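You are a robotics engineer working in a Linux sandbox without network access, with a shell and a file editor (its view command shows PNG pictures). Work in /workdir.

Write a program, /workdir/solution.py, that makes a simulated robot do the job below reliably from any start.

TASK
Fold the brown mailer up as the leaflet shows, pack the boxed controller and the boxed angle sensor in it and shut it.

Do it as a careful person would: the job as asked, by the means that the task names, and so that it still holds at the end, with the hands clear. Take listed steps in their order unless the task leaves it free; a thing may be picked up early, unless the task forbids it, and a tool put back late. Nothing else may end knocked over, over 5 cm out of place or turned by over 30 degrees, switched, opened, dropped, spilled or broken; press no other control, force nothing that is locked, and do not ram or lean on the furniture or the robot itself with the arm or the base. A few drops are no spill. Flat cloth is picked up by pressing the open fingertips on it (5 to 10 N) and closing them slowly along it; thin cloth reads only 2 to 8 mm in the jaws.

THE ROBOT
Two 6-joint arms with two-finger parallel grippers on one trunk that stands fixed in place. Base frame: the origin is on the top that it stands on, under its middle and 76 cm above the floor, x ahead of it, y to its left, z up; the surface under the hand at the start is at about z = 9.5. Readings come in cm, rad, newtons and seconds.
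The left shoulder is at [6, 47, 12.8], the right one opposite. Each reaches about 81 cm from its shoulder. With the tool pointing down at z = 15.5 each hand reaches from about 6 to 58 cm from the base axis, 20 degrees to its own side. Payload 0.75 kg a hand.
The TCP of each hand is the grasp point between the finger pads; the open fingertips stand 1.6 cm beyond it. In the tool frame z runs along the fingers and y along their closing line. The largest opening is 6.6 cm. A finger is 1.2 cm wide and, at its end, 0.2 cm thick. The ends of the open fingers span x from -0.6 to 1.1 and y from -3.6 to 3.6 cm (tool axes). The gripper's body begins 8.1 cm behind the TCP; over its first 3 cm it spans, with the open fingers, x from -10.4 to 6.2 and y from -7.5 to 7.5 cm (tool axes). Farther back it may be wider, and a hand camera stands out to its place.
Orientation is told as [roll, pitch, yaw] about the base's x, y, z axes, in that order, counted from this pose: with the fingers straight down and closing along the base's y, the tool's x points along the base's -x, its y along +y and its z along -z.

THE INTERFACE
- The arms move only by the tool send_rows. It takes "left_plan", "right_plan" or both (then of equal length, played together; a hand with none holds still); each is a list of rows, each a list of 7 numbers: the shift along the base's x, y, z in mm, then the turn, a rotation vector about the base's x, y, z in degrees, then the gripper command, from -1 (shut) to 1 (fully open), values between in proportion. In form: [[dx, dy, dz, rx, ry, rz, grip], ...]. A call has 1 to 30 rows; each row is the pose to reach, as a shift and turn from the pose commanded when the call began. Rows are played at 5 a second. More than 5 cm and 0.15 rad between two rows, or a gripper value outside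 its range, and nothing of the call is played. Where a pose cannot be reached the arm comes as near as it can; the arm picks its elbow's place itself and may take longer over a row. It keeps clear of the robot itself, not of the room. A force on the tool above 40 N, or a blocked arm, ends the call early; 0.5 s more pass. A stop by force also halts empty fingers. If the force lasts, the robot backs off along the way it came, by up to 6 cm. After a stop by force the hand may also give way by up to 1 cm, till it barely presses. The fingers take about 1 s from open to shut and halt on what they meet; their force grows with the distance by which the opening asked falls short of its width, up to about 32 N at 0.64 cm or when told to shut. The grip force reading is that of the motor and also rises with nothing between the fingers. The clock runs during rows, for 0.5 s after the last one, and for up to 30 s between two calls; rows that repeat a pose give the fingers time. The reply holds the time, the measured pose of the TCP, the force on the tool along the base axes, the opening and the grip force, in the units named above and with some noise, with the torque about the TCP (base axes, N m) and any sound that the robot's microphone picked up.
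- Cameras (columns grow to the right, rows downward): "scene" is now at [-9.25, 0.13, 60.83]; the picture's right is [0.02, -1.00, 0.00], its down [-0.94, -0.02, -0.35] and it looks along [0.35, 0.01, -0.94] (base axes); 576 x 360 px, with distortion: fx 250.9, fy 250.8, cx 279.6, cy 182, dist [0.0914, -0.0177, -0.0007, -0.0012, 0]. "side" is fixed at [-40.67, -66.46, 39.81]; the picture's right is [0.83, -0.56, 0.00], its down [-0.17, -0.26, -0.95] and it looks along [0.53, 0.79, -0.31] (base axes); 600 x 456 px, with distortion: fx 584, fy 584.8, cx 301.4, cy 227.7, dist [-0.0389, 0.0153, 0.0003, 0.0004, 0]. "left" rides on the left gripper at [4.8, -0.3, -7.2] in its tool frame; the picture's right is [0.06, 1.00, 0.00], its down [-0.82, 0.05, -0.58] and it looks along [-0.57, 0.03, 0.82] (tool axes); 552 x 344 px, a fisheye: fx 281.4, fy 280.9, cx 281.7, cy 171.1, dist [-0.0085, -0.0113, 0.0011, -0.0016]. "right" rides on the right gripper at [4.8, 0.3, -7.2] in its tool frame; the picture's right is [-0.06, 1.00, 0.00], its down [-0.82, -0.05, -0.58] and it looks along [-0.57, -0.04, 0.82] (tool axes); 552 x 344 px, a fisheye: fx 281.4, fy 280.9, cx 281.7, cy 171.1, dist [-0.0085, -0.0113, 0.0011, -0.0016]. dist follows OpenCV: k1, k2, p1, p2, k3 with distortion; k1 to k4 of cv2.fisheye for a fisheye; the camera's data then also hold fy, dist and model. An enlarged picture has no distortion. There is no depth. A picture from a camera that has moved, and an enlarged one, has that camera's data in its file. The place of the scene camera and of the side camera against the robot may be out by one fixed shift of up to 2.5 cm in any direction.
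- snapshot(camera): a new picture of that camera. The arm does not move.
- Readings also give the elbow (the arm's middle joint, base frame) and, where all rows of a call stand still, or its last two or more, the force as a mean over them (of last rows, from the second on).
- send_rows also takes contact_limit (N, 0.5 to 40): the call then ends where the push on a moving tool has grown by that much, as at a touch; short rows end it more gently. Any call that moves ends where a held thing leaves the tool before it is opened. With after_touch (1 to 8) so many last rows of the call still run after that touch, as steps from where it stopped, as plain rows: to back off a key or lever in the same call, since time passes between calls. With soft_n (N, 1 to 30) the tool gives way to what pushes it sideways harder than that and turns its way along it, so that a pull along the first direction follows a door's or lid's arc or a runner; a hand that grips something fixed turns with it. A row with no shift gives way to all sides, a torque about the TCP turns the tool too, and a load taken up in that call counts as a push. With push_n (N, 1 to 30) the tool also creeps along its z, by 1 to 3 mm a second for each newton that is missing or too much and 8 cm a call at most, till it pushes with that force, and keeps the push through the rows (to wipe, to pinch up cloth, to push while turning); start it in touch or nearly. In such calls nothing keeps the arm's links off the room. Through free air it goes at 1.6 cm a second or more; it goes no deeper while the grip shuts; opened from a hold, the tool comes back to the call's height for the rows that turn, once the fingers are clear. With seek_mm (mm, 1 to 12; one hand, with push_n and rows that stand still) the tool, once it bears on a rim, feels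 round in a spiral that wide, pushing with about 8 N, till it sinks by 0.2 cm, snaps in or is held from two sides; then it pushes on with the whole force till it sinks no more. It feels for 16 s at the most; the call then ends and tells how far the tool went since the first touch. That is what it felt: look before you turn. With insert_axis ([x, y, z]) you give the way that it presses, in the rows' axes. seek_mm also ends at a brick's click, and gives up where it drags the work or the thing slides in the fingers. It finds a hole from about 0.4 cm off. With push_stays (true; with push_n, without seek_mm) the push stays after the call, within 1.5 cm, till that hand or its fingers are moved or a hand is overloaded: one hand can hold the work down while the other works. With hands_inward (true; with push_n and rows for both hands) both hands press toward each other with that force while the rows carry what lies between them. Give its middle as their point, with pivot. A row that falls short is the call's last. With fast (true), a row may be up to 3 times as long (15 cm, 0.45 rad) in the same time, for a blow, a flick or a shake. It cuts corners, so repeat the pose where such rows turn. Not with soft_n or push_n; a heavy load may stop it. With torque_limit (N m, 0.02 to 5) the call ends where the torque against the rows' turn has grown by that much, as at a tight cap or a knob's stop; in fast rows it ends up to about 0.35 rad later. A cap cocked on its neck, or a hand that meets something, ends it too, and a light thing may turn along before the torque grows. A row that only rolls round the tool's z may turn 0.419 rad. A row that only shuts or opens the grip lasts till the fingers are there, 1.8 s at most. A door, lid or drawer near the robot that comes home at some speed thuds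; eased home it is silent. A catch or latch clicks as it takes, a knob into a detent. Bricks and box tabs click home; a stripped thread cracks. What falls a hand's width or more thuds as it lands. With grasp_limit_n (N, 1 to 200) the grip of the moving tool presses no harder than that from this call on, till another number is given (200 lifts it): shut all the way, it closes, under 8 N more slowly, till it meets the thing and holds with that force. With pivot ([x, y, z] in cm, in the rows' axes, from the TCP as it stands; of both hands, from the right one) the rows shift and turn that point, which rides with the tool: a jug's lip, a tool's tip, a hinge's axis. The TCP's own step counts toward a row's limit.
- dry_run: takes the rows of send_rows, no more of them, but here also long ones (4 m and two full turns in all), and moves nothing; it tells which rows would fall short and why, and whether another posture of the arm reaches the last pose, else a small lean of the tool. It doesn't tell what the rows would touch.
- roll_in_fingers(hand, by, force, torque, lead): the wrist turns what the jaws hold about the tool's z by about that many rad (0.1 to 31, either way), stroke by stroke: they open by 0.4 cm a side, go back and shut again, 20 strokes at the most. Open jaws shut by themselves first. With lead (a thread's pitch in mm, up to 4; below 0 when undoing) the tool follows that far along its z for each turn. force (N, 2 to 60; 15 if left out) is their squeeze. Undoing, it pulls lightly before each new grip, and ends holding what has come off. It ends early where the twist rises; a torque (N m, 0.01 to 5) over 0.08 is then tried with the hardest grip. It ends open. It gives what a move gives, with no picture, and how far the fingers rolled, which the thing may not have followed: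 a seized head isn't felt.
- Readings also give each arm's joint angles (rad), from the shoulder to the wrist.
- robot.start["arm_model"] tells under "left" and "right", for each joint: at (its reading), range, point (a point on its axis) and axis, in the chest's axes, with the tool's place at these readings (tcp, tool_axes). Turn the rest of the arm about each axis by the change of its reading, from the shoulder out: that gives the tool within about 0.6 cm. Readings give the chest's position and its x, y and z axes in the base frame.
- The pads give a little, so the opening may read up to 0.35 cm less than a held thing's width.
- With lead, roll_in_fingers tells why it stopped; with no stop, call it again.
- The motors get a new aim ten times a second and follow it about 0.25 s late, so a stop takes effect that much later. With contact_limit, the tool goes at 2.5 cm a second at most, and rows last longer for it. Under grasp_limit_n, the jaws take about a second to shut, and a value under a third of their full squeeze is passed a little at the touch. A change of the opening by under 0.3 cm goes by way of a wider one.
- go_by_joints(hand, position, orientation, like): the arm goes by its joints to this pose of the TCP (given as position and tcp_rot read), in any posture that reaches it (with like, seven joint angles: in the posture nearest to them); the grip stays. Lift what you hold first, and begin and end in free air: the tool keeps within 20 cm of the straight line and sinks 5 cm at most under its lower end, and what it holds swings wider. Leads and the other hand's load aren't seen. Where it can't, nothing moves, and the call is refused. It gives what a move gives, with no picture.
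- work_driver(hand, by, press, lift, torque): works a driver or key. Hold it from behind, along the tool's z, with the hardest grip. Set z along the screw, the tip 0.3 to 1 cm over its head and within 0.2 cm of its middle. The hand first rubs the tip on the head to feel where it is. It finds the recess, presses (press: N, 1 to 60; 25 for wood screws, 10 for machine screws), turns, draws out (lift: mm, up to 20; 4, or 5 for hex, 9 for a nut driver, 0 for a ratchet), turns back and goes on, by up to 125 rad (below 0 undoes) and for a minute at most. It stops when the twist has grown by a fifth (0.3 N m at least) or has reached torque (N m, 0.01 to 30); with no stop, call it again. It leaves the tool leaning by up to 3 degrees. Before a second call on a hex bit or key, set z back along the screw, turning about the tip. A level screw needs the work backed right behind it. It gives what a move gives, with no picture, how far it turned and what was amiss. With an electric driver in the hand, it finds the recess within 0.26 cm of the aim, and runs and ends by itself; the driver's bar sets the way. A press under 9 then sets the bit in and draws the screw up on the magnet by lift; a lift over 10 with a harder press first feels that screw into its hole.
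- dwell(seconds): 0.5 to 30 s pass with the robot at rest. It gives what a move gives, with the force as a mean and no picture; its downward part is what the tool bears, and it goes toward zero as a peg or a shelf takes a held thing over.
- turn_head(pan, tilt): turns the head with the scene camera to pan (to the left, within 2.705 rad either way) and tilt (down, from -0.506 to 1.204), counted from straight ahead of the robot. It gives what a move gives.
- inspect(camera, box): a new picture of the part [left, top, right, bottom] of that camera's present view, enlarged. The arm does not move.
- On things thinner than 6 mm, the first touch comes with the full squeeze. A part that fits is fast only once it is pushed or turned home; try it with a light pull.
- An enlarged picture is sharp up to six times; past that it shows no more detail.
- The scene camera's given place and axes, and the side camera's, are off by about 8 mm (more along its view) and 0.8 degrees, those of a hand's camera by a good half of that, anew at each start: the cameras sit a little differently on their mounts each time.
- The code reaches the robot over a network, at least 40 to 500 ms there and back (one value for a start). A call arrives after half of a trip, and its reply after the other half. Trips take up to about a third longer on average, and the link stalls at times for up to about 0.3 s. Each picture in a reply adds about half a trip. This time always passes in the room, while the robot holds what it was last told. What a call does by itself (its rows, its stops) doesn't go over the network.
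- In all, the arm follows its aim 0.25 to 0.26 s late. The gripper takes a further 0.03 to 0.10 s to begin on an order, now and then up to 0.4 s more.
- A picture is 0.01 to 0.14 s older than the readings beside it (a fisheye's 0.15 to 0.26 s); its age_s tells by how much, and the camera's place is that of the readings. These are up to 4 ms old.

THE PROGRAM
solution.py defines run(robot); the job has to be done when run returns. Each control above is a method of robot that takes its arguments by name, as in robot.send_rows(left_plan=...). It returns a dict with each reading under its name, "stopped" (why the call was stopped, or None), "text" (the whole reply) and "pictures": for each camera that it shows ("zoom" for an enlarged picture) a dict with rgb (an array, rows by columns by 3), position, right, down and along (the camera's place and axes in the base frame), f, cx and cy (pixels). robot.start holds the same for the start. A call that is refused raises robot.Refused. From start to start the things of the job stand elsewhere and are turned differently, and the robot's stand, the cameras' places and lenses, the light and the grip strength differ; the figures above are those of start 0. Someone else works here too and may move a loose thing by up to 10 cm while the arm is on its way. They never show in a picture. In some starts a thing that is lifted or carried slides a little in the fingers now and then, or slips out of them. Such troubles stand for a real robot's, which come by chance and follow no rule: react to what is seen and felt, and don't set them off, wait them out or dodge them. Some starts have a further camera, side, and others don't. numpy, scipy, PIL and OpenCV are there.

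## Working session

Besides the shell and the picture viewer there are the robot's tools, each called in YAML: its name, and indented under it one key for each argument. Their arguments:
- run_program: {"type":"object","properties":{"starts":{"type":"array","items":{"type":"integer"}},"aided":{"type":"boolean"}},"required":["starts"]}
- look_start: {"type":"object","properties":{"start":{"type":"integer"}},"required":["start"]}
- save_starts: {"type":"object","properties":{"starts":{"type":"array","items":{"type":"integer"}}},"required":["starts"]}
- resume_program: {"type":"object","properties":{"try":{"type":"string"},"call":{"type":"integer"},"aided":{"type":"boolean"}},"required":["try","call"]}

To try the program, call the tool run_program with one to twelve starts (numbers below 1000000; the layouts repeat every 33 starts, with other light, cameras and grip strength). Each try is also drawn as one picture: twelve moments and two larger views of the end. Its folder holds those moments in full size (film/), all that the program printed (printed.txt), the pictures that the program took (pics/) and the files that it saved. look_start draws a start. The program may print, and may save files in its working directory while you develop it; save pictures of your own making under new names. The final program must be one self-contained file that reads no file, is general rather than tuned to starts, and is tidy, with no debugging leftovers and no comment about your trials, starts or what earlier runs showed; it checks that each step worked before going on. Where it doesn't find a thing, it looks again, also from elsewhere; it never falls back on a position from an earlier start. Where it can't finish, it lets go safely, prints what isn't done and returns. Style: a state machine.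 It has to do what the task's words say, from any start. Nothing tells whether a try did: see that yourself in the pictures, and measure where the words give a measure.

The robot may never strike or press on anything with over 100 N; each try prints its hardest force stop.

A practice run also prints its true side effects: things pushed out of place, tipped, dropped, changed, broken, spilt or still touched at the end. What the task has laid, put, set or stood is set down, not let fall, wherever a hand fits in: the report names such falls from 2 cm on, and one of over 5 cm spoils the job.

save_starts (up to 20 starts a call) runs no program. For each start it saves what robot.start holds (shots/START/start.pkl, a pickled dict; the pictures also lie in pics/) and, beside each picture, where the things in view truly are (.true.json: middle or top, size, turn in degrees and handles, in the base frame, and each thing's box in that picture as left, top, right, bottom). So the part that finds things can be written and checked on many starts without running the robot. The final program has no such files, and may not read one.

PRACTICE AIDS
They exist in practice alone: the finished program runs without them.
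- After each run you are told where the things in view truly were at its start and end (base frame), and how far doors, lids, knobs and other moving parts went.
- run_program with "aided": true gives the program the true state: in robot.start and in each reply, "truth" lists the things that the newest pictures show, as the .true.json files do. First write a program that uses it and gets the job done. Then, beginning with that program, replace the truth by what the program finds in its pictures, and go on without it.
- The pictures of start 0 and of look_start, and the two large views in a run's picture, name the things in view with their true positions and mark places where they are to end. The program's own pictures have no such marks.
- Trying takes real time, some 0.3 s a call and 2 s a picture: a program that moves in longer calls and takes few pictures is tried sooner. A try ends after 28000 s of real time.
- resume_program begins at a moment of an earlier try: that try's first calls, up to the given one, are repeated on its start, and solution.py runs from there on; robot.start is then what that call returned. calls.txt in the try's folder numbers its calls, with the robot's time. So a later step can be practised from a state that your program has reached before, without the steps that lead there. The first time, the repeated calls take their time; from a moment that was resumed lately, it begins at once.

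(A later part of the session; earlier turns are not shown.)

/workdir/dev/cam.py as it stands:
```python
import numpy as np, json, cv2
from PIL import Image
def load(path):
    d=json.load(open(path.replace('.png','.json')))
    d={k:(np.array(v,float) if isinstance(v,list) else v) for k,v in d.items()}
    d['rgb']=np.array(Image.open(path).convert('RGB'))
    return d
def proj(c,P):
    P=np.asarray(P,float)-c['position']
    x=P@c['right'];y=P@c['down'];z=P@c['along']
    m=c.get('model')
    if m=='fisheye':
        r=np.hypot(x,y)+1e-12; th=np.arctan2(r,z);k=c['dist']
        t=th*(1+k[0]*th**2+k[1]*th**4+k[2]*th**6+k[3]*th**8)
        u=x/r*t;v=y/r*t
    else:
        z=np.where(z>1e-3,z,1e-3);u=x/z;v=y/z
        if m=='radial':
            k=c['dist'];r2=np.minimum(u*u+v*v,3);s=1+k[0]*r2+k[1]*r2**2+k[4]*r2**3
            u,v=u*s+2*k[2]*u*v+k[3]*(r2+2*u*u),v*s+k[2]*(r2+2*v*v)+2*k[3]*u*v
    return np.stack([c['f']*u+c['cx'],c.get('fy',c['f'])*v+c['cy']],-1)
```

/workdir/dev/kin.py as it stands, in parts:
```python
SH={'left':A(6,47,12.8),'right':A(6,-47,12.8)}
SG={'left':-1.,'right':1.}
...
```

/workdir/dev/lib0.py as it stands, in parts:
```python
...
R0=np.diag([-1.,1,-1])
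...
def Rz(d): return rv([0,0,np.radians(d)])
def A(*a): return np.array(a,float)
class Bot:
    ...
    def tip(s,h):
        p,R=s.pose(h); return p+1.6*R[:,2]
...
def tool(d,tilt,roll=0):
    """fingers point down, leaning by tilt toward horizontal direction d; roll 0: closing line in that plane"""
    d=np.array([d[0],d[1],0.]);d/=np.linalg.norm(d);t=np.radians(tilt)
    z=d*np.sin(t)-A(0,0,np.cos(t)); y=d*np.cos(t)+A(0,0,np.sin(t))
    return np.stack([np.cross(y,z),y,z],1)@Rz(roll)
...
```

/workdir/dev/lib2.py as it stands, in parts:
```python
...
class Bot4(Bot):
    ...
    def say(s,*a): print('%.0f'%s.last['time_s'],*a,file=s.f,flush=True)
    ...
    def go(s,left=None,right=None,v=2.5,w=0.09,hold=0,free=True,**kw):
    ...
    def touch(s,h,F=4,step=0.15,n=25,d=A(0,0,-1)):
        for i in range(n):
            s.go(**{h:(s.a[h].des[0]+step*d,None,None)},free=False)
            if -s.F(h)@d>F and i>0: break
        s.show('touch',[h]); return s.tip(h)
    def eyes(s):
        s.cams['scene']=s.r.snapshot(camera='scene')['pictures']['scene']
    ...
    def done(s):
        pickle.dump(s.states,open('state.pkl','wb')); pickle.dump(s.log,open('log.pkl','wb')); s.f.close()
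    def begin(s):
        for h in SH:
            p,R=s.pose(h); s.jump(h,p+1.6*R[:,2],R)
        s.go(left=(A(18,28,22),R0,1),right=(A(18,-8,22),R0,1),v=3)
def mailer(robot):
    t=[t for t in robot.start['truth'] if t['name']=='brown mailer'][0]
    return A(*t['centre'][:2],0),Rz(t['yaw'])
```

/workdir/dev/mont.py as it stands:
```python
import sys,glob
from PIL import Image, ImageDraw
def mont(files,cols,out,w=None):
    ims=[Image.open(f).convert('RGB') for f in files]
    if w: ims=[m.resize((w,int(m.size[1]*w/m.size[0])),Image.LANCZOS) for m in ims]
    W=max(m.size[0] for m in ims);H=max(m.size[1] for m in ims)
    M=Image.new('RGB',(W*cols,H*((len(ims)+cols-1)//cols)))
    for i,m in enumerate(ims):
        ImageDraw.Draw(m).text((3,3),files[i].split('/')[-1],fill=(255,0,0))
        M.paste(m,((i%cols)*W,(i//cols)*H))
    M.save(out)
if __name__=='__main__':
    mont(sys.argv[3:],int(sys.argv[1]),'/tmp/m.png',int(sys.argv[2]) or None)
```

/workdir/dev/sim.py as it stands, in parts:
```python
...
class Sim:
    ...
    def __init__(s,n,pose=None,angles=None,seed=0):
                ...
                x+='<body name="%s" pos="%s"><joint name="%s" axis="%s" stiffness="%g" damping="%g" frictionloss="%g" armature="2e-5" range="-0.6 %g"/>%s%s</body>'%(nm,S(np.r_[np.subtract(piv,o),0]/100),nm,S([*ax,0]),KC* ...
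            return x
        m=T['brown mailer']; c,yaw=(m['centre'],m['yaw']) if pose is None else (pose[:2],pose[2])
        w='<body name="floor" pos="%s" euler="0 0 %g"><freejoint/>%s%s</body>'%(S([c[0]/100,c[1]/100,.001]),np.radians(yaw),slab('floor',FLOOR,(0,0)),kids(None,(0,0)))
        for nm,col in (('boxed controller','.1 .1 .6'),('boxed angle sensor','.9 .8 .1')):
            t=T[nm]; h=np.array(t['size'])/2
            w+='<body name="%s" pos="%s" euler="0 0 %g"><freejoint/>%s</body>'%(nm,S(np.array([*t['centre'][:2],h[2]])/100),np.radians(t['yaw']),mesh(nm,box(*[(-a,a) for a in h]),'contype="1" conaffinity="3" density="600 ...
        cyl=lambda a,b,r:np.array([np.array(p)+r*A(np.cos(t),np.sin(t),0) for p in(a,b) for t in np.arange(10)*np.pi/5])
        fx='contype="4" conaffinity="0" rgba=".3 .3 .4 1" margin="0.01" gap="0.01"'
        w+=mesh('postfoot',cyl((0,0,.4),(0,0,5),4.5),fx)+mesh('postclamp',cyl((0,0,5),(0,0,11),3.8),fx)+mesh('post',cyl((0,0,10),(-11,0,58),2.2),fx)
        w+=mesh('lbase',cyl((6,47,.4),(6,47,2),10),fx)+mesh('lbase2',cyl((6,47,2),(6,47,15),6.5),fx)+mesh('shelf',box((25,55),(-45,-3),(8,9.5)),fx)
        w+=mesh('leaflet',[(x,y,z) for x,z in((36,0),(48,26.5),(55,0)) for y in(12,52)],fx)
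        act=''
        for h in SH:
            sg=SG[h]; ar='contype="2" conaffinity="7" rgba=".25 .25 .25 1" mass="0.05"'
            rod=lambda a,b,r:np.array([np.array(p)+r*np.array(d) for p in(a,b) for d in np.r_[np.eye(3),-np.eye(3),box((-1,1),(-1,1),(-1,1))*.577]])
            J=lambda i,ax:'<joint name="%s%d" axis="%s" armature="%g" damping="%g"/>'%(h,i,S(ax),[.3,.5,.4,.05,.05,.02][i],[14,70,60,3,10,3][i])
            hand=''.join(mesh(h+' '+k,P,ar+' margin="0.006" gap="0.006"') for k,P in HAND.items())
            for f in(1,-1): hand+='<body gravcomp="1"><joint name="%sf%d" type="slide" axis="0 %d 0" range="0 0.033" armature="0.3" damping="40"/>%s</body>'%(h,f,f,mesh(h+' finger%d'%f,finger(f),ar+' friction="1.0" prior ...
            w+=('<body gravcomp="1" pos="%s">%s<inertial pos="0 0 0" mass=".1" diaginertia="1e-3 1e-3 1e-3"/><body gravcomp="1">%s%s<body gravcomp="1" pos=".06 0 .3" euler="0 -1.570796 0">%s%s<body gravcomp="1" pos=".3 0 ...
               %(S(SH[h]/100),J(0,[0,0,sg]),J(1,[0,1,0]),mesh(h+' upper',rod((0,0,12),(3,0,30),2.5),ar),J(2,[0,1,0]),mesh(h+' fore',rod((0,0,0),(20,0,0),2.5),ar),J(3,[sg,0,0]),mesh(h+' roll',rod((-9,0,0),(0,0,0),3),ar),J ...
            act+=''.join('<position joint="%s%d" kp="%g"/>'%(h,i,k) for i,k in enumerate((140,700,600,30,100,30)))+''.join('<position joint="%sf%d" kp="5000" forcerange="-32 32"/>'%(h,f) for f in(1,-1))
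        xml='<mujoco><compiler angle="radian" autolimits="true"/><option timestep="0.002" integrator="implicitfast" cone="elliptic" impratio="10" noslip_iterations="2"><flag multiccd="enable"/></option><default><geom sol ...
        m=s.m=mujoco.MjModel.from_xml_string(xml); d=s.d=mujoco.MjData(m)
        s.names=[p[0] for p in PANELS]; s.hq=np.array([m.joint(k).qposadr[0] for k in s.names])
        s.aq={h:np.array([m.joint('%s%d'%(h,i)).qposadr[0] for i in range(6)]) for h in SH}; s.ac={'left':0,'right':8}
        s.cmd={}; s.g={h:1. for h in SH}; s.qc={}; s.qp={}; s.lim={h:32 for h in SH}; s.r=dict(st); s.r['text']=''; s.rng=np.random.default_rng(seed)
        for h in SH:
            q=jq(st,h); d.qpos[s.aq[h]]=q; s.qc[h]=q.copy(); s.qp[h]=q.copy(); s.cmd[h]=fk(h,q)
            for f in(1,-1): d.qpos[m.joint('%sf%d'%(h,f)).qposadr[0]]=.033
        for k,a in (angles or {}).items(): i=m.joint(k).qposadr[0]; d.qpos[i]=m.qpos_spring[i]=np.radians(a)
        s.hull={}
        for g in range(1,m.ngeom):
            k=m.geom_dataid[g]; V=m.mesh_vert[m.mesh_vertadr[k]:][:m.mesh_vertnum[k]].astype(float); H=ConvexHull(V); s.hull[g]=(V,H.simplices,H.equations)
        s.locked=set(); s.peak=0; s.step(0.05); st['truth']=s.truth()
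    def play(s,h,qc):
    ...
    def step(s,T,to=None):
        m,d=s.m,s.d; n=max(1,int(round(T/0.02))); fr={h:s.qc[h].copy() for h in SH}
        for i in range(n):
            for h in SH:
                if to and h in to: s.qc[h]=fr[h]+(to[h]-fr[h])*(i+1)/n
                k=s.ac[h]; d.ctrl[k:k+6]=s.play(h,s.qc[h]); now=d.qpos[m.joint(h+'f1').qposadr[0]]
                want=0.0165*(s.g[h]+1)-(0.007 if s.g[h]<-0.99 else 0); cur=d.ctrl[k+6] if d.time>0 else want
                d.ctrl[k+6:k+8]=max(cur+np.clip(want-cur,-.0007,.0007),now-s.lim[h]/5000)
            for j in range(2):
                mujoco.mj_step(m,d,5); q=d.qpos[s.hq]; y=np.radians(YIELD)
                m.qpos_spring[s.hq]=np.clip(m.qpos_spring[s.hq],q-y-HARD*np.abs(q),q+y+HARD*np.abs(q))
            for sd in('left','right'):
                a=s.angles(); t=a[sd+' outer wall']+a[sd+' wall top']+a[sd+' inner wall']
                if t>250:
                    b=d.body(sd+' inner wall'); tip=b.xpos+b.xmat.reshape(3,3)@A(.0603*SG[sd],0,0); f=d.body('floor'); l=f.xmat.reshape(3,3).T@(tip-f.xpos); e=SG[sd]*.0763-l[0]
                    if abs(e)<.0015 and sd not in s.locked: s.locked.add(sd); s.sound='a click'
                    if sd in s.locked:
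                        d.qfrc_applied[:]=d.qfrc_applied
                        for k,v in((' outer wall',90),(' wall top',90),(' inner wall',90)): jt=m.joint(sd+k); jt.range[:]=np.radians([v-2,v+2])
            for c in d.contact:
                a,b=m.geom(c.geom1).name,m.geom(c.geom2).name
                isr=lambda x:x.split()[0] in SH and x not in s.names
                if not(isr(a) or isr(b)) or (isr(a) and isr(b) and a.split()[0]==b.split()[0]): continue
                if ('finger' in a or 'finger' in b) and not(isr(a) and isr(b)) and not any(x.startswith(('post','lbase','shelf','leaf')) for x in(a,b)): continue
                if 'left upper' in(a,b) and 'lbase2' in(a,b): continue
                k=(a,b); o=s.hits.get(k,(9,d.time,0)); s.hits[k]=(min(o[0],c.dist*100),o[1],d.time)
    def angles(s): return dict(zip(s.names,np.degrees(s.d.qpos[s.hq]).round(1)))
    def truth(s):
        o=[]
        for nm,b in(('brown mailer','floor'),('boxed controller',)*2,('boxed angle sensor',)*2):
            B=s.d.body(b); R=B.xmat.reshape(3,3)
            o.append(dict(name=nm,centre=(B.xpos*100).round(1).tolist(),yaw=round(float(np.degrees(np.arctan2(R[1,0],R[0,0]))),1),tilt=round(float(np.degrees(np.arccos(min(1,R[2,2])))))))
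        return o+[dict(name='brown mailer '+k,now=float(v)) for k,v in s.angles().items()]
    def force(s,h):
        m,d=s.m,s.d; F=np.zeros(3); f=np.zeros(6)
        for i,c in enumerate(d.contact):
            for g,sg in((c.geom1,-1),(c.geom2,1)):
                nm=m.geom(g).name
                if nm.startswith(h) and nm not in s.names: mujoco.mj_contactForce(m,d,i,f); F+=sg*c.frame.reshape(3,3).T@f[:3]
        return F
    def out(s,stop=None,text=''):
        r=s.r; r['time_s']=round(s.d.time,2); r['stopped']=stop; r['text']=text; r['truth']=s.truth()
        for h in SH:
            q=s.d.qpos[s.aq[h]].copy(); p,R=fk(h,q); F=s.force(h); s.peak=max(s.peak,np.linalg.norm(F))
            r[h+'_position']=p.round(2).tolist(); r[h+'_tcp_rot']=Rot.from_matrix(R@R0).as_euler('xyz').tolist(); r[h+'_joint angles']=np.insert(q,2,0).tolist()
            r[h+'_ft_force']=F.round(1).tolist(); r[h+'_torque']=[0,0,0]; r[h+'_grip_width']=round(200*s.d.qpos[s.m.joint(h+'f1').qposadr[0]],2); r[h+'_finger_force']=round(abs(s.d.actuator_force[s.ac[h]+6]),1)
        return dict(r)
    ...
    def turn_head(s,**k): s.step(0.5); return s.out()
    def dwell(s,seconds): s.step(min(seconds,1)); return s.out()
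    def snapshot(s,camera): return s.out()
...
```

```bash
cd /workdir; python3 dev/mont.py 2 700 start0/pics/000_scene.png start0/pics/000_side.png start0/pics/000_left.png start0/pics/000_right.png; python3 - <<'E'
import json,glob
for n in range(33):
    T={}
    for f in glob.glob('/workdir/shots/%d/pics/*.true.json'%n):
        t=json.load(open(f)); T.update({x['name']:x for x in (t if isinstance(t,list) else t['things'])})
    m=T['brown mailer']; print(n,m['centre'][:2],m['yaw'],end=' | ')
print()
print(list(T))
E
```

```text
0 [3.8, 15.0] -104.0 | 1 [8.9, 17.0] -50.0 | 2 [6.2, 17.6] -96.0 | 3 [2.7, 16.3] -68.0 | 4 [11.7, 15.1] -122.0 | 5 [2.4, 15.6] -102.0 | 6 [10.2, 20.3] -81.0 | 7 [10.7, 18.4] -105.0 | 8 [6.8, 16.0] -124.0 | 9 [3.3, 15.7] -115.0 | 10 [4.6, 16.1] -112.0 | 11 [8.5, 23.3] -108.0 | 12 [6.8, 26.4] -91.0 | 13 [3.3, 18.7] -83.0 | 14 [3.6, 21.0] -82.0 | 15 [5.7, 24.4] -67.0 | 16 [9.5, 17.4] -93.0 | 17 [15.8, 29.0] -46.0 | 18 [10.4, 21.0] -68.0 | 19 [0.9, 15.8] -67.0 | 20 [6.0, 22.7] -51.0 | 21 [12.3, 13.7] -84.0 | 22 [10.0, 15.5] -84.0 | 23 [12.8, 19.5] -120.0 | 24 [7.1, 28.1] -103.0 | 25 [9.7, 19.6] -77.0 | 26 [11.0, 20.7] -52.0 | 27 [1.9, 20.2] -61.0 | 28 [2.4, 16.2] -97.0 | 29 [4.8, 17.3] -109.0 | 30 [6.6, 17.2] -103.0 | 31 [4.6, 21.8] -79.0 | 32 [6.8, 23.8] -120.0 | 
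['brown mailer', 'boxed controller', 'brown mailer inside', 'boxed angle sensor', 'white motor wire', 'yellow motor wire', 'black sensor wire', 'white sensor cable', 'motor rig', 'black crocodile clip', 'wire-frame motor driver', 'black test lead', 'yellow pointer', 'long rod', 'tyre dial']
```

View /tmp/m.png

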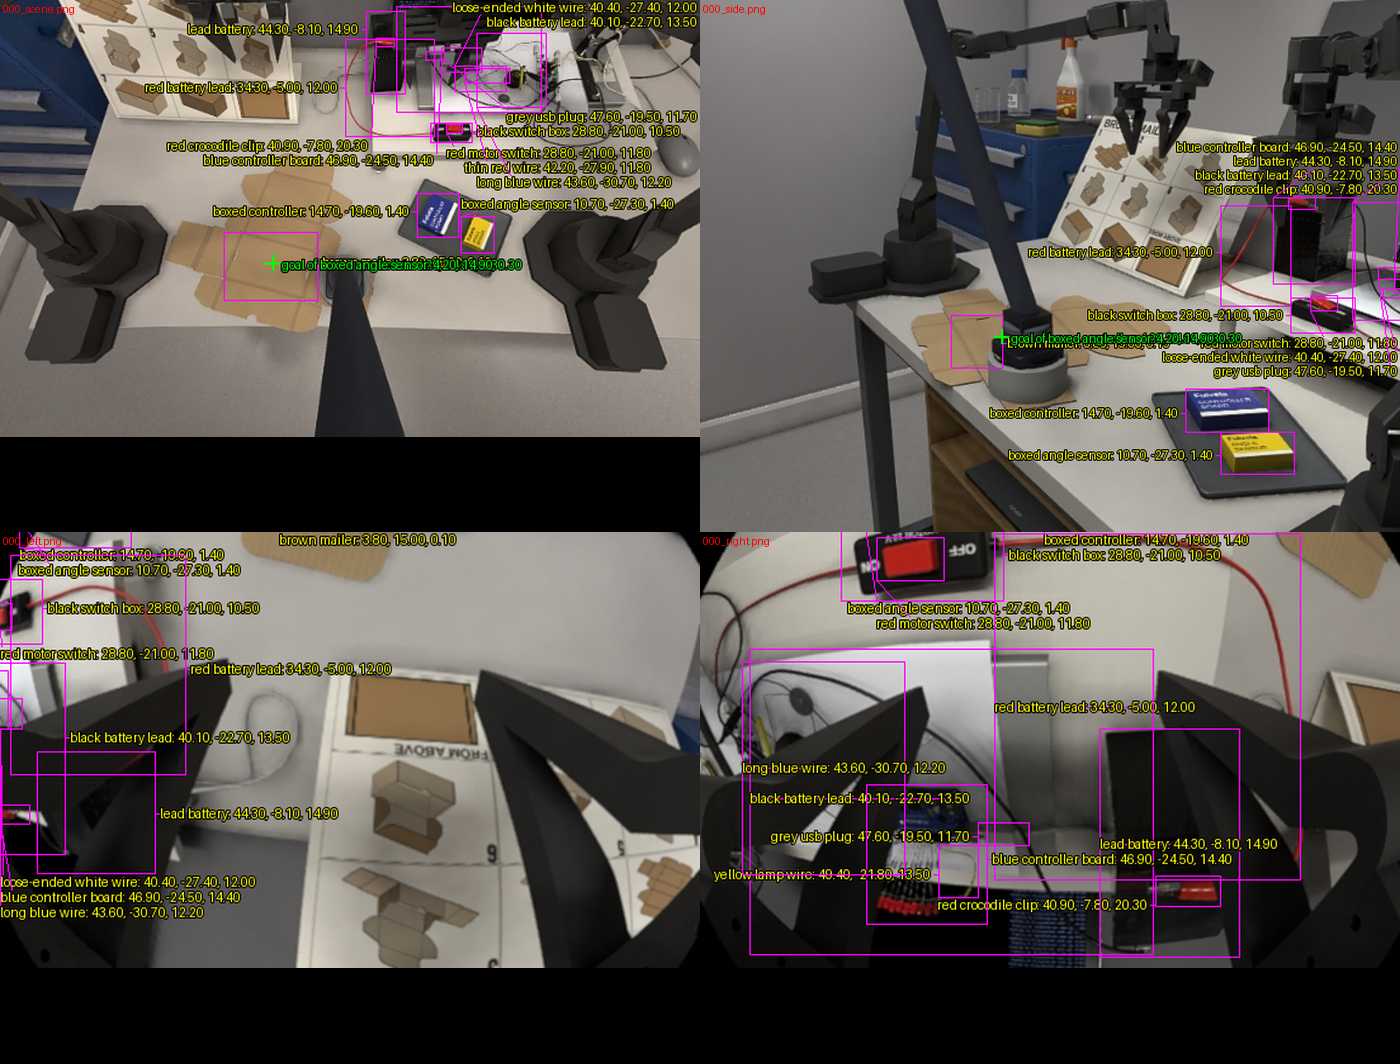

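```bash
cd /workdir; cat > dev/e.py <<'E'
def run(robot):
    b=Bot4(robot)
    try: exp(b,robot)
    finally: b.done()
def exp(b,robot):
    o,F=mailer(robot)
    rate,hold={10.2:(0.6,12),9.7:(0.3,12)}[o[0]]
    M=lambda u,v,z:o+F@A(u,v,z)
    L=lambda p:F.T@(p-o)
    b.last=robot.turn_head(pan=0.3,tilt=1.204); b.eyes(); b.begin()
    RR=tool(-F[:,1],12,180); f=-3.3*RR[:,1]
    RL=tool(F[:,0],22,-90)
    b.go(left=(M(0,0,10),RL,1),right=(M(19,5.6,14)+f,RR,1))
    b.go(left=(M(0,0,3),RL,1),right=(M(19,5.6,3)+f,RR,1))
    b.go(left=(M(0,0,1.2),None,1),right=(M(19,5.6,1.2)+f,RR,1),v=1)
    b.touch('left',hold)
    z=(b.touch('right',3,0.15)-f)[2]
    def look(tag):
        b.say(tag,L(b.tip('right')-f*(b.a['right'].g>0)),F.T@b.F('right')); return b.truth(M(12,0,2),tag=tag)
    b.go(right=(M(19,3.7,z)+f,RR,1),v=0.25,free=False)
    look('pushed'); robot.snapshot(camera='right')
    def P(r,a,v): a=np.radians(a); return M(8.2+r*np.cos(a),v,z+r*np.sin(a))
    for a in (5,14,26):
        b.go(right=(P(10.8,a,3.7-rate*10.8*np.radians(a))+f,RR,1),v=0.3,free=False); look('up%d'%a)
    b.go(right=(P(10.8,26,6.5)+f,RR,1),v=0.5); t=look('rel')
    if t.get('right outer wall',9)<3: return
    RC=tool(-F[:,0],50,90)
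    b.go(right=(P(16,30,4),RC,-0.9)); b.go(right=(P(15,3,0),RC,-0.9)); b.go(right=(P(11.8,3,0),RC,-0.9),v=1); a0=3
    for a in (45,70,90,110,125):
        b.go(right=[(P(11.8,x,0),RC,-0.9) for x in np.linspace(a0,a,8)],v=1.5); look('at%d'%a)
        if a==90:
            robot.dwell(seconds=10); look('held')
        a0=max(3,a-75)
        b.go(right=[(P(11.8,x,0),RC,-0.9) for x in np.linspace(a,a0,8)],v=2); look('rel%d'%a)
        if a in(70,125):
            robot.dwell(seconds=10); look('later')
E
cat dev/lib0.py dev/kin.py dev/lib2.py dev/e.py > solution.py; python3 dev/sim.py 25 6; cat /tmp/sim/log.txt | grep TRUTH
```

```text
start 25 t 62 peak 106 {'name': 'brown mailer', 'centre': [9.6, 19.5, 0.1], 'yaw': -79.4, 'tilt': 0} {'right outer wall': 15.8} set()
  near ('shelf', 'right d405') gap 1.60  t 11.4-36.9
  near ('shelf', 'right finger1') gap 1.96  t 33.4-33.6
  near ('shelf', 'right rail') gap 1.60  t 37.5-57.6
  near ('boxed controller', 'right d405') gap 0.53  t 38.2-50.6
  near ('left d405', 'right finger1') gap 0.60  t 53.0-61.9
  near ('left d405', 'right finger-1') gap 0.60  t 53.0-61.9
47 s
start 6 t 63 peak 80 {'name': 'brown mailer', 'centre': [10.1, 20.2, 0.1], 'yaw': -86.7, 'tilt': 0} {'right outer wall': 15.9} set()
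  near ('shelf', 'right rail') gap 1.59  t 34.1-37.7
  near ('boxed controller', 'right d405') gap 0.56  t 38.9-51.6
  near ('table', 'right d405') gap 0.59  t 39.3-46.5
  near ('postclamp', 'right rail') gap 2.77  t 47.0-47.6
  near ('left d405', 'right finger1') gap 0.59  t 54.0-62.9
  near ('left d405', 'right finger-1') gap 0.59  t 54.0-62.9
49 s
24 pushed TRUTH {'M': ([10.2, 19.9, 0.1], -81.2, 0)}
25 up5 TRUTH {'M': ([10.1, 19.8, 0.1], -82.0, 0), 'right outer wall': 5.4, 'right inner wall': -0.6}
27 up14 TRUTH {'M': ([9.9, 19.8, 0.1], -83.7, 0), 'right outer wall': 13.8, 'right wall top': 1.5, 'right inner wall': 0.7, 'left wall top': 0.5}
29 up26 TRUTH {'M': ([9.7, 20.0, 0.1], -87.5, 0), 'right outer wall': 26.0, 'right wall top': 1.8, 'right inner wall': 1.1, 'left wall top': 0.7}
32 rel TRUTH {'M': ([9.8, 20.0, 0.1], -87.1, 0), 'right outer wall': 14.6, 'right wall top': -0.5, 'left wall top': 0.6, 'left lid wing': 0.6}
37 at45 TRUTH {'M': ([9.9, 20.0, 0.1], -87.0, 0), 'right outer wall': 14.5, 'right wall top': -0.5, 'right inner wall': -0.5, 'left front ear': 0.5, 'left back ear': 0.6, 'left wall top': 0.5, 'left lid wing': 0.9}
40 rel45 TRUTH {'M': ([9.9, 20.0, 0.1], -87.0, 0), 'right outer wall': 9.1, 'right wall top': -2.9, 'right inner wall': -2.5, 'left front ear': 0.6, 'left back ear': 0.8, 'left lid wing': 0.9}
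40 at70 TRUTH {'M': ([9.9, 20.0, 0.1], -87.0, 0), 'right outer wall': 8.9, 'right wall top': -2.9, 'right inner wall': -2.5, 'left front ear': 0.6, 'left back ear': 0.8, 'left lid wing': 0.9}
44 rel70 TRUTH {'M': ([9.9, 20.0, 0.1], -86.9, 0), 'right outer wall': 7.1, 'right wall top': -4.1, 'right inner wall': -3.6, 'left front ear': 0.8, 'left back ear': 0.9, 'left lid wing': 0.9}
44 later TRUTH {'M': ([9.9, 20.0, 0.1], -86.9, 0), 'right outer wall': 7.1, 'right wall top': -4.1, 'right inner wall': -3.7, 'left front ear': 0.8, 'left back ear': 0.9, 'left lid wing': 0.9}
45 at90 TRUTH {'M': ([9.9, 20.0, 0.1], -86.9, 0), 'right outer wall': 7.3, 'right wall top': -4.1, 'right inner wall': -3.6, 'left front ear': 0.8, 'left back ear': 0.9, 'left lid wing': 0.9}
45 held TRUTH {'M': ([9.9, 20.0, 0.1], -86.9, 0), 'right outer wall': 7.3, 'right wall top': -4.1, 'right inner wall': -3.7, 'left front ear': 0.8, 'left back ear': 0.9, 'left lid wing': 0.9}
51 rel90 TRUTH {'M': ([10.0, 20.0, 0.1], -86.9, 0), 'right outer wall': 11.4, 'right wall top': -1.5, 'right inner wall': -1.3, 'left front ear': 0.9, 'left back ear': 0.9, 'left lid wing': 0.9}
55 at110 TRUTH {'M': ([10.0, 20.2, 0.1], -86.2, 0), 'right outer wall': 15.5, 'right wall top': -0.8, 'right inner wall': -0.9, 'left front ear': 0.7, 'left back ear': 0.6, 'left lid wing': 0.8}
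58 rel110 TRUTH {'M': ([10.0, 20.1, 0.1], -86.8, 0), 'right outer wall': 16.3, 'right wall top': -0.7, 'right inner wall': -1.0, 'left front ear': 0.9, 'left back ear': 0.7, 'left lid wing': 0.9}
61 at125 TRUTH {'M': ([10.0, 20.2, 0.1], -86.6, 0), 'right outer wall': 15.6, 'right wall top': -0.7, 'right inner wall': -0.8, 'right lid wing': 0.7, 'left front ear': 0.5, 'left lid wing': 0.8}
62 rel125 TRUTH {'M': ([10.1, 20.2, 0.1], -86.6, 0), 'right outer wall': 15.6, 'right wall top': -0.7, 'right inner wall': -0.8, 'right lid wing': 0.7, 'left front ear': 0.6, 'left lid wing': 0.8}
62 later TRUTH {'M': ([10.1, 20.2, 0.1], -86.7, 0), 'front wall': 0.6, 'right outer wall': 15.9, 'right wall top': -0.6, 'right inner wall': -0.8, 'right lid wing': 0.6, 'left front ear': 0.6, 'left back ear': 0.5, 'left lid wing': 0.9}
```

```bash
cd /workdir; grep -v TRUTH /tmp/sim/log.txt
```

```text
15 touch l tip [10.21 20.15  0.4 ] err [ 0.01 -0.15  0.25] F [-1.7, 10.2, 23.2] w 6.6
22 touch r tip [15.53  1.91  0.72] err [0.02 0.   0.19] F [-0.2, -1.3, 4.4] w 6.56
24 pushed [19.16  4.29  0.  ] [-0.17  2.15  0.  ]
25 up5 [19.22  3.95  0.9 ] [ 0.24  2.8  -0.4 ]
27 up14 [19.04  3.21  2.54] [ 0.58  3.65 -0.6 ]
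29 up26 [18.27  1.93  4.65] [ 0.69  3.74 -0.6 ]
32 rel [17.9   6.5   4.77] [0. 0. 0.]
36 STOP force
36 STOP force
37 STOP force
37 at45 [22.29  3.66  6.6 ] [ 48.09 -32.62  55.2 ]
40 rel45 [19.14 -0.52  1.95] [ 1.65 -7.45 33.5 ]
40 STOP force
40 at70 [19.16 -0.65  1.92] [ 6.95 -5.96 47.3 ]
44 STOP force
44 rel70 [20.05  0.36  1.36] [14.71 -9.42 60.1 ]
44 later [20.05  0.36  1.36] [14.71 -9.42 60.1 ]
45 STOP force
45 at90 [20.04  0.38  1.41] [ 19.71 -10.41  64.7 ]
45 held [20.04  0.38  1.41] [ 19.71 -10.41  64.7 ]
51 rel90 [19.87  0.2   2.71] [-0.2   0.03  0.1 ]
55 at110 [ 4.82  0.86 10.8 ] [28.2  -4.16  7.8 ]
58 rel110 [17.86  0.16  6.72] [0. 0. 0.]
61 STOP force
61 at125 [4.76 0.39 9.37] [0. 0. 0.]
62 STOP force
62 rel125 [4.29 0.49 9.16] [0. 0. 0.]
62 later [4.29 0.49 9.16] [0. 0. 0.]
```

View /tmp/m.png

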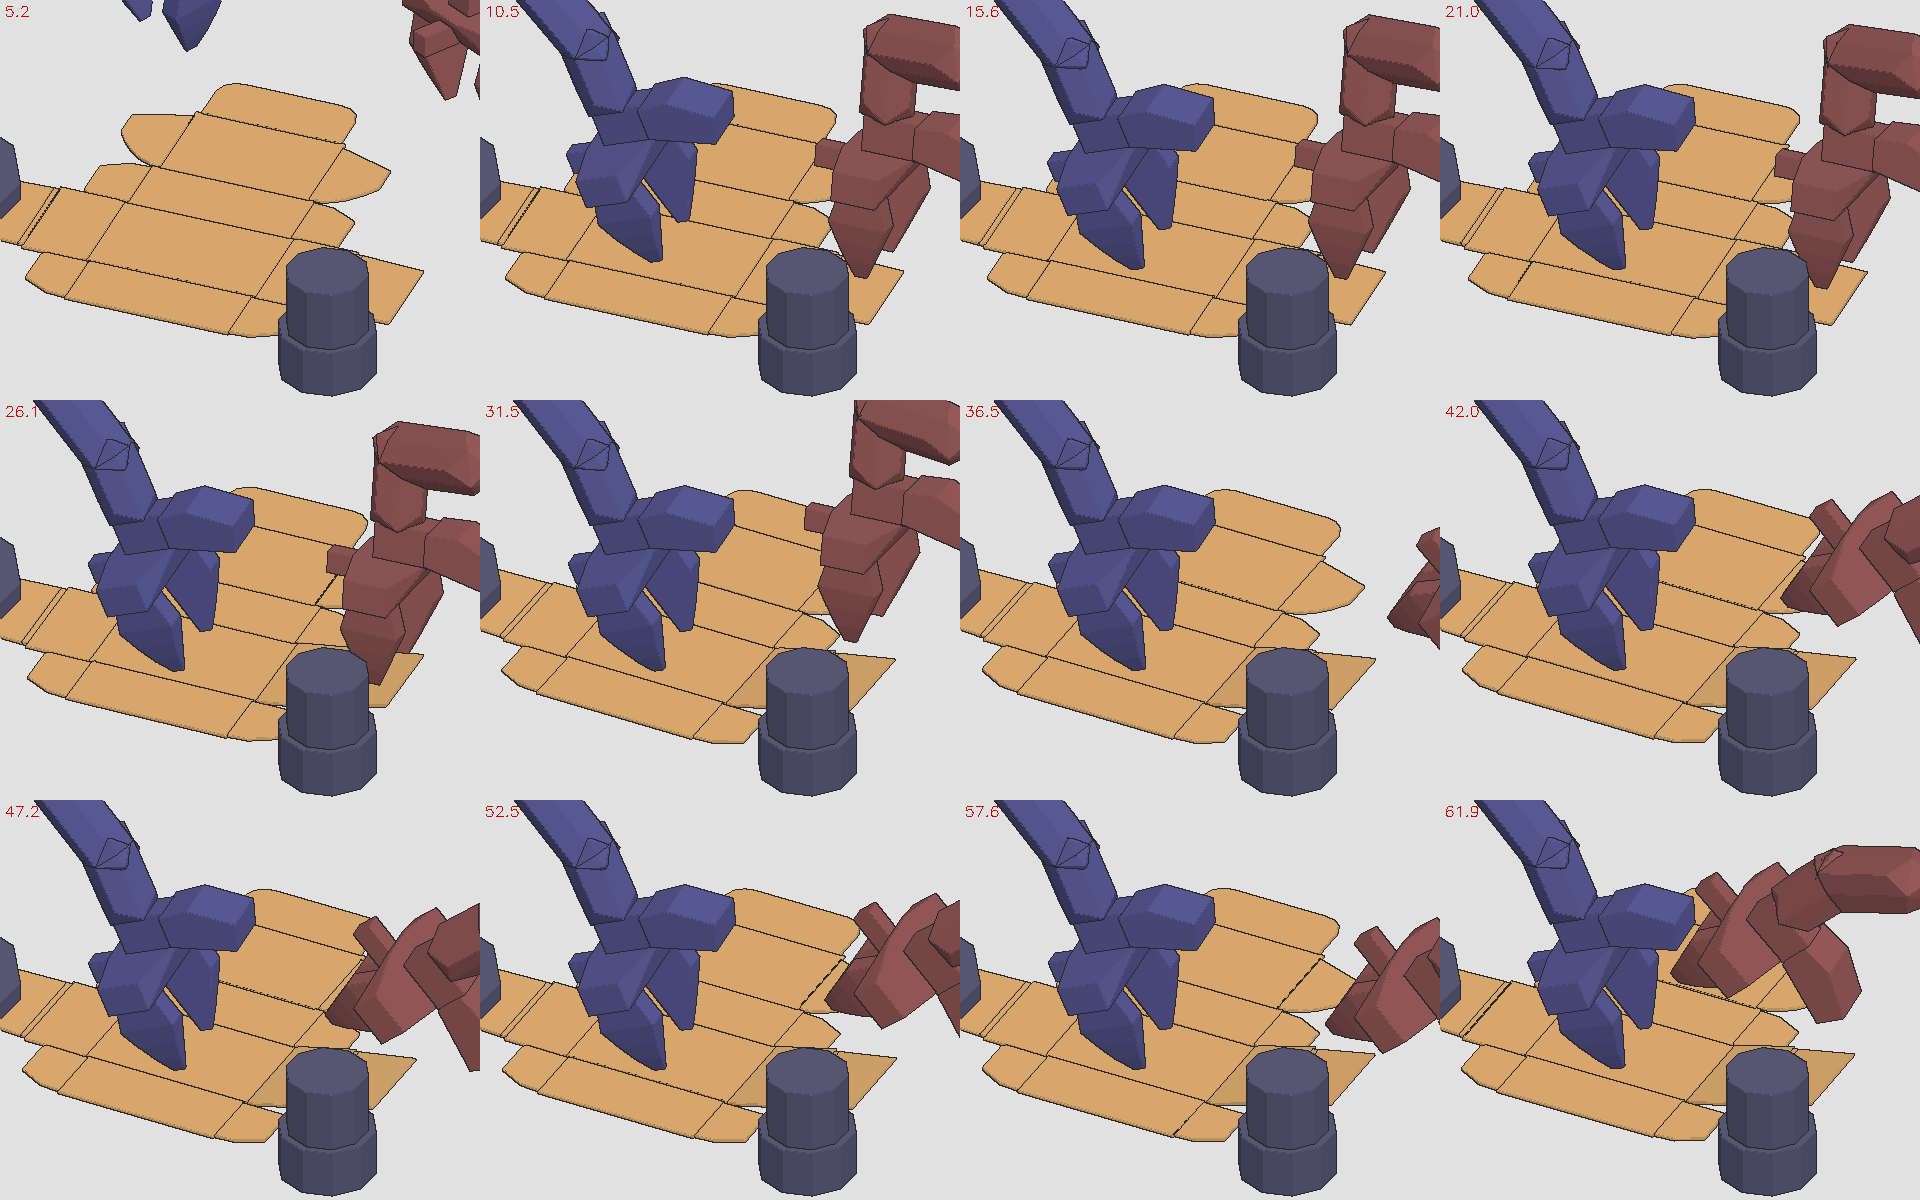

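```bash
cd /workdir; python3 - <<'E'
s=open('dev/e.py').read()
s=s.replace("RC=tool(-F[:,0],50,90)","o=A(*t['M'][0][:2],0); F=Rz(t['M'][1]); RC=tool(-F[:,0],55,-90)")
s=s.replace("b.go(right=(P(16,30,4),RC,-0.9)); b.go(right=(P(15,3,0),RC,-0.9)); b.go(right=(P(11.8,3,0),RC,-0.9),v=1); a0=3",
"b.go(right=(P(16,30,0),RC,-0.9)); b.go(right=(P(15,4,0),RC,-0.9)); b.go(right=(P(11.5,4,0),RC,-0.9),v=1); a0=4\n    rr=lambda x:np.interp(x,[0,45,90],[11.5,11,8.5])")
s=s.replace("P(11.8,x,0)","P(rr(x),x,0)").replace("max(3,a-75)","max(4,a-75)")
open('dev/e.py','w').write(s)
E
cat dev/lib0.py dev/kin.py dev/lib2.py dev/e.py > solution.py; python3 dev/sim.py 6; cat /tmp/sim/log.txt | cut -c1-150 | tail -28
```

```text
start 6 t 32 peak 25 {'name': 'brown mailer', 'centre': [9.8, 20.0, 0.1], 'yaw': -87.1, 'tilt': 0} {'right outer wall': 14.6} set()
27 s
15 touch l tip [10.21 20.15  0.4 ] err [ 0.01 -0.15  0.25] F [-1.7, 10.2, 23.2] w 6.6
22 touch r tip [15.53  1.91  0.72] err [0.02 0.   0.19] F [-0.2, -1.3, 4.4] w 6.56
24 pushed [19.16  4.29  0.  ] [-0.17  2.15  0.  ]
24 pushed TRUTH {'M': ([10.2, 19.9, 0.1], -81.2, 0)}
25 up5 [19.22  3.95  0.9 ] [ 0.24  2.8  -0.4 ]
25 up5 TRUTH {'M': ([10.1, 19.8, 0.1], -82.0, 0), 'right outer wall': 5.4, 'right inner wall': -0.6}
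27 up14 [19.04  3.21  2.54] [ 0.58  3.65 -0.6 ]
27 up14 TRUTH {'M': ([9.9, 19.8, 0.1], -83.7, 0), 'right outer wall': 13.8, 'right wall top': 1.5, 'right inner wall': 0.7, 'left wall top': 0.5}
29 up26 [18.27  1.93  4.65] [ 0.69  3.74 -0.6 ]
29 up26 TRUTH {'M': ([9.7, 20.0, 0.1], -87.5, 0), 'right outer wall': 26.0, 'right wall top': 1.8, 'right inner wall': 1.1, 'left wall top': 0.7}
32 rel [17.9   6.5   4.77] [0. 0. 0.]
32 rel TRUTH {'M': ([9.8, 20.0, 0.1], -87.1, 0), 'right outer wall': 14.6, 'right wall top': -0.5, 'left wall top': 0.6, 'left lid wing': 0.6}Traceback (most recent call last):
  File "/workdir/solution.py", line 256, in exp
    b.go(right=(P(16,30,0),RC,-0.9)); b.go(right=(P(15,4,0),RC,-0.9)); b.go(right=(P(11.5,4,0),RC,-0.9),v=1); a0=4
    ~~~~^^^^^^^^^^^^^^^^^^^^^^^^^^^^
  File "/workdir/solution.py", line 184, in go
    a.cmd=a.command(p,R);a.g=g
          ~~~~~~~~~^^^^^
  File "/workdir/solution.py", line 134, in command
    if q is None or (q<LO).any() or (q>HI).any(): raise ValueError('out of reach %s %s %s'%(s.h,tip,q))
                                                  ^^^^^^^^^^^^^^^^^^^^^^^^^^^^^^^^^^^^^^^^^^^^^^^^^^^^^
ValueError: out of reach right [15.32  2.24  5.9 ] [1.2  0.64 1.2  0.44 1.44 3.01]
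```

```bash
cd /workdir; python3 - <<'E'
s=open('dev/e.py').read()
s=s.replace("b.go(right=(P(16,30,0),RC,-0.9));","b.go(right=(M(22,2,12),R0,-0.9),w=0.13); b.go(right=(P(16,30,0),RC,-0.9),w=0.13);")
open('dev/e.py','w').write(s)
E
cat dev/lib0.py dev/kin.py dev/lib2.py dev/e.py > solution.py; python3 dev/sim.py 6; cat /tmp/sim/log.txt | cut -c1-150 | tail -28
```

```text
start 6 t 60 peak 81 {'name': 'brown mailer', 'centre': [10.0, 20.0, 0.1], 'yaw': -86.8, 'tilt': 0} {'right outer wall': 55.5, 'right wall top': 5.0, 'right inner wall': 4.4} set()
  near ('table', 'right eye') gap 0.73  t 39.7-46.0
  near ('postclamp', 'right rail') gap 1.60  t 41.7-59.5
  near ('post', 'right rail') gap 1.99  t 42.7-59.5
51 s
48 at70 TRUTH {'M': ([10.0, 20.0, 0.1], -86.8, 0), 'front wall': 0.5, 'right outer wall': 51.7, 'right wall top': 5.2, 'right inner wall': 4.6, 'left 
49 STOP force
49 rel70 [14.29 -0.74  8.78] [46.17  4.07 38.1 ]
49 rel70 TRUTH {'M': ([10.0, 20.0, 0.1], -86.8, 0), 'front wall': 0.5, 'right outer wall': 54.5, 'right wall top': 5.1, 'right inner wall': 4.5, 'left
49 later [14.29 -0.74  8.78] [46.17  4.07 38.1 ]
49 later TRUTH {'M': ([10.0, 20.0, 0.1], -86.8, 0), 'front wall': 0.5, 'right outer wall': 54.5, 'right wall top': 5.1, 'right inner wall': 4.5, 'left
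51 STOP force
51 at90 [14.68 -0.5   8.25] [22.9   3.45 28.9 ]
51 at90 TRUTH {'M': ([10.0, 20.0, 0.1], -86.8, 0), 'front wall': 0.5, 'right outer wall': 52.2, 'right wall top': 3.7, 'right inner wall': 3.2, 'left 
51 held [14.68 -0.5   8.25] [22.9   3.45 28.9 ]
51 held TRUTH {'M': ([10.0, 20.0, 0.1], -86.8, 0), 'right outer wall': 52.1, 'right wall top': 3.7, 'right inner wall': 3.2, 'left front ear': 0.9, 'l
53 STOP force
53 rel90 [14.01 -1.06  8.8 ] [47.28  4.41 39.3 ]
53 rel90 TRUTH {'M': ([10.0, 20.0, 0.1], -86.8, 0), 'front wall': 0.5, 'right outer wall': 56.0, 'right wall top': 5.0, 'right inner wall': 4.3, 'left
55 STOP force
55 at110 [14.88 -0.19  8.63] [32.36  2.27 25.4 ]
55 at110 TRUTH {'M': ([10.0, 20.0, 0.1], -86.8, 0), 'front wall': 0.7, 'right outer wall': 52.6, 'right wall top': 3.4, 'right inner wall': 3.0, 'left
56 STOP force
56 rel110 [14.24 -0.77  8.99] [60.03  5.07 49.9 ]
56 rel110 TRUTH {'M': ([10.0, 20.0, 0.1], -86.8, 0), 'front wall': 0.8, 'right outer wall': 55.4, 'right wall top': 4.9, 'right inner wall': 4.3, 'lef
58 STOP force
58 at125 [14.95 -0.02  8.69] [31.14  2.03 24.1 ]
58 at125 TRUTH {'M': ([10.0, 20.0, 0.1], -86.8, 0), 'front wall': 0.7, 'right outer wall': 52.5, 'right wall top': 3.2, 'right inner wall': 2.8, 'left
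59 STOP force
59 rel125 [14.25 -0.61  9.13] [62.33  4.95 51.1 ]
59 rel125 TRUTH {'M': ([10.0, 20.0, 0.1], -86.8, 0), 'front wall': 0.8, 'right outer wall': 55.5, 'right wall top': 5.0, 'right inner wall': 4.4, 'lef
59 later [14.25 -0.61  9.13] [62.33  4.95 51.1 ]
59 later TRUTH {'M': ([10.0, 20.0, 0.1], -86.8, 0), 'front wall': 0.8, 'right outer wall': 55.5, 'right wall top': 5.0, 'right inner wall': 4.4, 'left
```

```bash
cd /workdir; python3 -c "import mujoco;print(mujoco.__version__)"; nproc; which gcc g++ cc; python3 - <<'E'
s=open('dev/sim.py').read()
s=s.replace('margin="0.01" gap="0.01"','margin="0" gap="0.01"').replace('margin="0.006" gap="0.006"','margin="0" gap="0.006"')
old=s[s.index("            for sd in('left','right'):\n                a=s.angles()"):s.index("    def angles(s)")]
new='''            if i%5: continue
            a=s.angles()
            for sd in('left','right'):
                t=a[sd+' outer wall']+a[sd+' wall top']+a[sd+' inner wall']
                if t>250:
                    b=d.body(sd+' inner wall'); tip=b.xpos+b.xmat.reshape(3,3)@A(.0603*SG[sd],0,0); f=d.body('floor'); l=f.xmat.reshape(3,3).T@(tip-f.xpos); e=SG[sd]*.0763-l[0]
                    if abs(e)<.0015 and sd not in s.locked: s.locked.add(sd); s.sound='a click'
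                    if sd in s.locked:
                        for k,v in((' outer wall',90),(' wall top',90),(' inner wall',90)): jt=m.joint(sd+k); jt.range[:]=np.radians([v-2,v+2])
            G=d.contact.geom; D=d.contact.dist
            for j in np.nonzero(s.watch[G[:,0],G[:,1]])[0]:
                k=(s.gn[G[j,0]],s.gn[G[j,1]]); o=s.hits.get(k,(9,d.time,0)); s.hits[k]=(min(o[0],D[j]*100),o[1],d.time)
    def watched(s,a,b):
        isr=lambda x:x.split()[0] in SH and x not in s.names
        if not(isr(a) or isr(b)) or (isr(a) and isr(b) and a.split()[0]==b.split()[0]): return False
        if ('finger' in a or 'finger' in b) and not(isr(a) and isr(b)) and not any(x.startswith(('post','lbase','shelf','leaf')) for x in(a,b)): return False
        return not('left upper' in(a,b) and 'lbase2' in(a,b))
'''
s=s.replace(old,new)
s=s.replace("s.locked=set(); s.peak=0;","s.gn=[m.geom(g).name for g in range(m.ngeom)]; s.watch=np.array([[s.watched(a,b) for b in s.gn] for a in s.gn]); s.f1={h:m.joint(h+'f1').qposadr[0] for h in SH}\n        s.own={h:np.array([k.startswith(h) and k not in s.names for k in s.gn]) for h in SH}\n        s.locked=set(); s.peak=0;")
s=s.replace("now=d.qpos[m.joint(h+'f1').qposadr[0]]","now=d.qpos[s.f1[h]]")
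old=s[s.index("        for i,c in enumerate(d.contact):"):s.index("    def out(s")]
s=s.replace(old,'''        G=d.contact.geom; sg=s.own[h][G[:,1]]*1.-s.own[h][G[:,0]]
        for i in np.nonzero(sg)[0]: mujoco.mj_contactForce(m,d,i,f); F+=sg[i]*d.contact.frame[i].reshape(3,3).T@f[:3]
        return F
''')
open('dev/sim.py','w').write(s)
s=open('dev/e.py').read()
s=s.replace("x,0)","x,1.5)")
open('dev/e.py','w').write(s)
E
cat dev/lib0.py dev/kin.py dev/lib2.py dev/e.py > solution.py; python3 -m cProfile -s tottime dev/sim.py 6 | head -24; cat /tmp/sim/log.txt | grep -E "TRUTH|STOP"| cut -c1-150 | tail -14
```

```text
3.10.0
2
start 6 t 73 peak 25 {'name': 'brown mailer', 'centre': [10.0, 20.1, 0.1], 'yaw': -86.8, 'tilt': 0} {'right outer wall': 113.5} set()
50 s
         1209476 function calls (1192157 primitive calls) in 95.132 seconds

   Ordered by: internal time

   ncalls  tottime  percall  cumtime  percall filename:lineno(function)
     61/0   45.352    0.743    0.000          sim.py:104(truth)
     7254   42.132    0.006   42.132    0.006 {built-in method mujoco._functions.mj_step}
      285    1.767    0.006   46.348    0.163 sim.py:75(step)
     7386    0.600    0.000    1.337    0.000 <string>:7(fk)
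    97034    0.414    0.000    0.414    0.000 {built-in method numpy.array}
     7254    0.411    0.000    1.901    0.000 sim.py:71(play)
    31886    0.352    0.000    0.352    0.000 _methods.py:98(_clip)
    31886    0.225    0.000    0.816    0.000 fromnumeric.py:2241(clip)
    74/71    0.207    0.003    0.216    0.003 {built-in method _imp.create_dynamic}
    25055    0.187    0.000    0.187    0.000 {method 'reduce' of 'numpy.ufunc' objects}
    22429    0.184    0.000    0.290    0.000 <string>:4(ry)
    74/39    0.126    0.002    0.859    0.022 {built-in method _imp.exec_dynamic}
    14772    0.117    0.000    0.186    0.000 <string>:5(rx)
      381    0.114    0.000    0.114    0.000 {built-in method marshal.loads}
     7657    0.113    0.000    0.187    0.000 <string>:3(rz)
        1    0.109    0.109    0.109    0.109 {imwrite}
    34112    0.083    0.000    0.606    0.000 fromnumeric.py:51(_wrapfunc)
32 rel TRUTH {'M': ([9.8, 20.0, 0.1], -87.1, 0), 'right outer wall': 14.6, 'right wall top': -0.5, 'left wall top': 0.6, 'left lid wing': 0.6}
44 at45 TRUTH {'M': ([10.0, 20.0, 0.1], -86.9, 0), 'right outer wall': 42.2, 'right wall top': 7.0, 'right inner wall': 6.4, 'left front ear': 0.8, 'l
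46 rel45 TRUTH {'M': ([10.0, 20.0, 0.1], -86.8, 0), 'right outer wall': 31.1, 'right wall top': 0.6, 'right inner wall': 0.7, 'left front ear': 0.8, '
49 at70 TRUTH {'M': ([10.0, 20.0, 0.1], -86.8, 0), 'right outer wall': 69.9, 'right wall top': 4.7, 'right inner wall': 3.9, 'left front ear': 0.9, 'l
51 rel70 TRUTH {'M': ([10.0, 20.0, 0.1], -86.8, 0), 'front wall': 0.5, 'right outer wall': 58.5, 'right wall top': 0.7, 'right inner wall': 0.8, 'left
51 later TRUTH {'M': ([10.0, 20.0, 0.1], -86.8, 0), 'right outer wall': 58.1, 'right wall top': 0.6, 'right inner wall': 0.7, 'left front ear': 0.9, '
56 at90 TRUTH {'M': ([10.0, 20.1, 0.1], -86.8, 0), 'right outer wall': 90.6, 'right wall top': 3.6, 'right inner wall': 2.9, 'left front ear': 0.9, 'l
56 held TRUTH {'M': ([10.0, 20.1, 0.1], -86.8, 0), 'right outer wall': 90.6, 'right wall top': 3.6, 'right inner wall': 2.8, 'left front ear': 0.9, 'l
60 rel90 TRUTH {'M': ([10.0, 20.1, 0.1], -86.8, 0), 'right outer wall': 79.0, 'right wall top': 0.6, 'right inner wall': 0.8, 'left front ear': 0.8, '
63 at110 TRUTH {'M': ([10.0, 20.1, 0.1], -86.9, 0), 'right outer wall': 109.7, 'right wall top': 3.5, 'right inner wall': 2.6, 'left front ear': 0.9, 
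66 rel110 TRUTH {'M': ([10.0, 20.1, 0.1], -86.8, 0), 'right outer wall': 98.3, 'right wall top': 0.7, 'right inner wall': 0.8, 'left front ear': 0.8, 
69 at125 TRUTH {'M': ([10.0, 20.1, 0.1], -86.8, 0), 'right outer wall': 125.0, 'right wall top': 2.9, 'right inner wall': 2.1, 'left front ear': 0.8, 
72 rel125 TRUTH {'M': ([10.0, 20.1, 0.1], -86.8, 0), 'right outer wall': 113.9, 'right wall top': 0.8, 'right inner wall': 0.9, 'left front ear': 0.8,
72 later TRUTH {'M': ([10.0, 20.1, 0.1], -86.8, 0), 'right outer wall': 113.5, 'right wall top': 0.7, 'right inner wall': 0.9, 'left front ear': 0.8, which: no gcc in (/usr/local/sbin:/usr/local/bin:/usr/sbin:/usr/bin:/sbin:/bin)
which: no g++ in (/usr/local/sbin:/usr/local/bin:/usr/sbin:/usr/bin:/sbin:/bin)
which: no cc in (/usr/local/sbin:/usr/local/bin:/usr/sbin:/usr/bin:/sbin:/bin)
```

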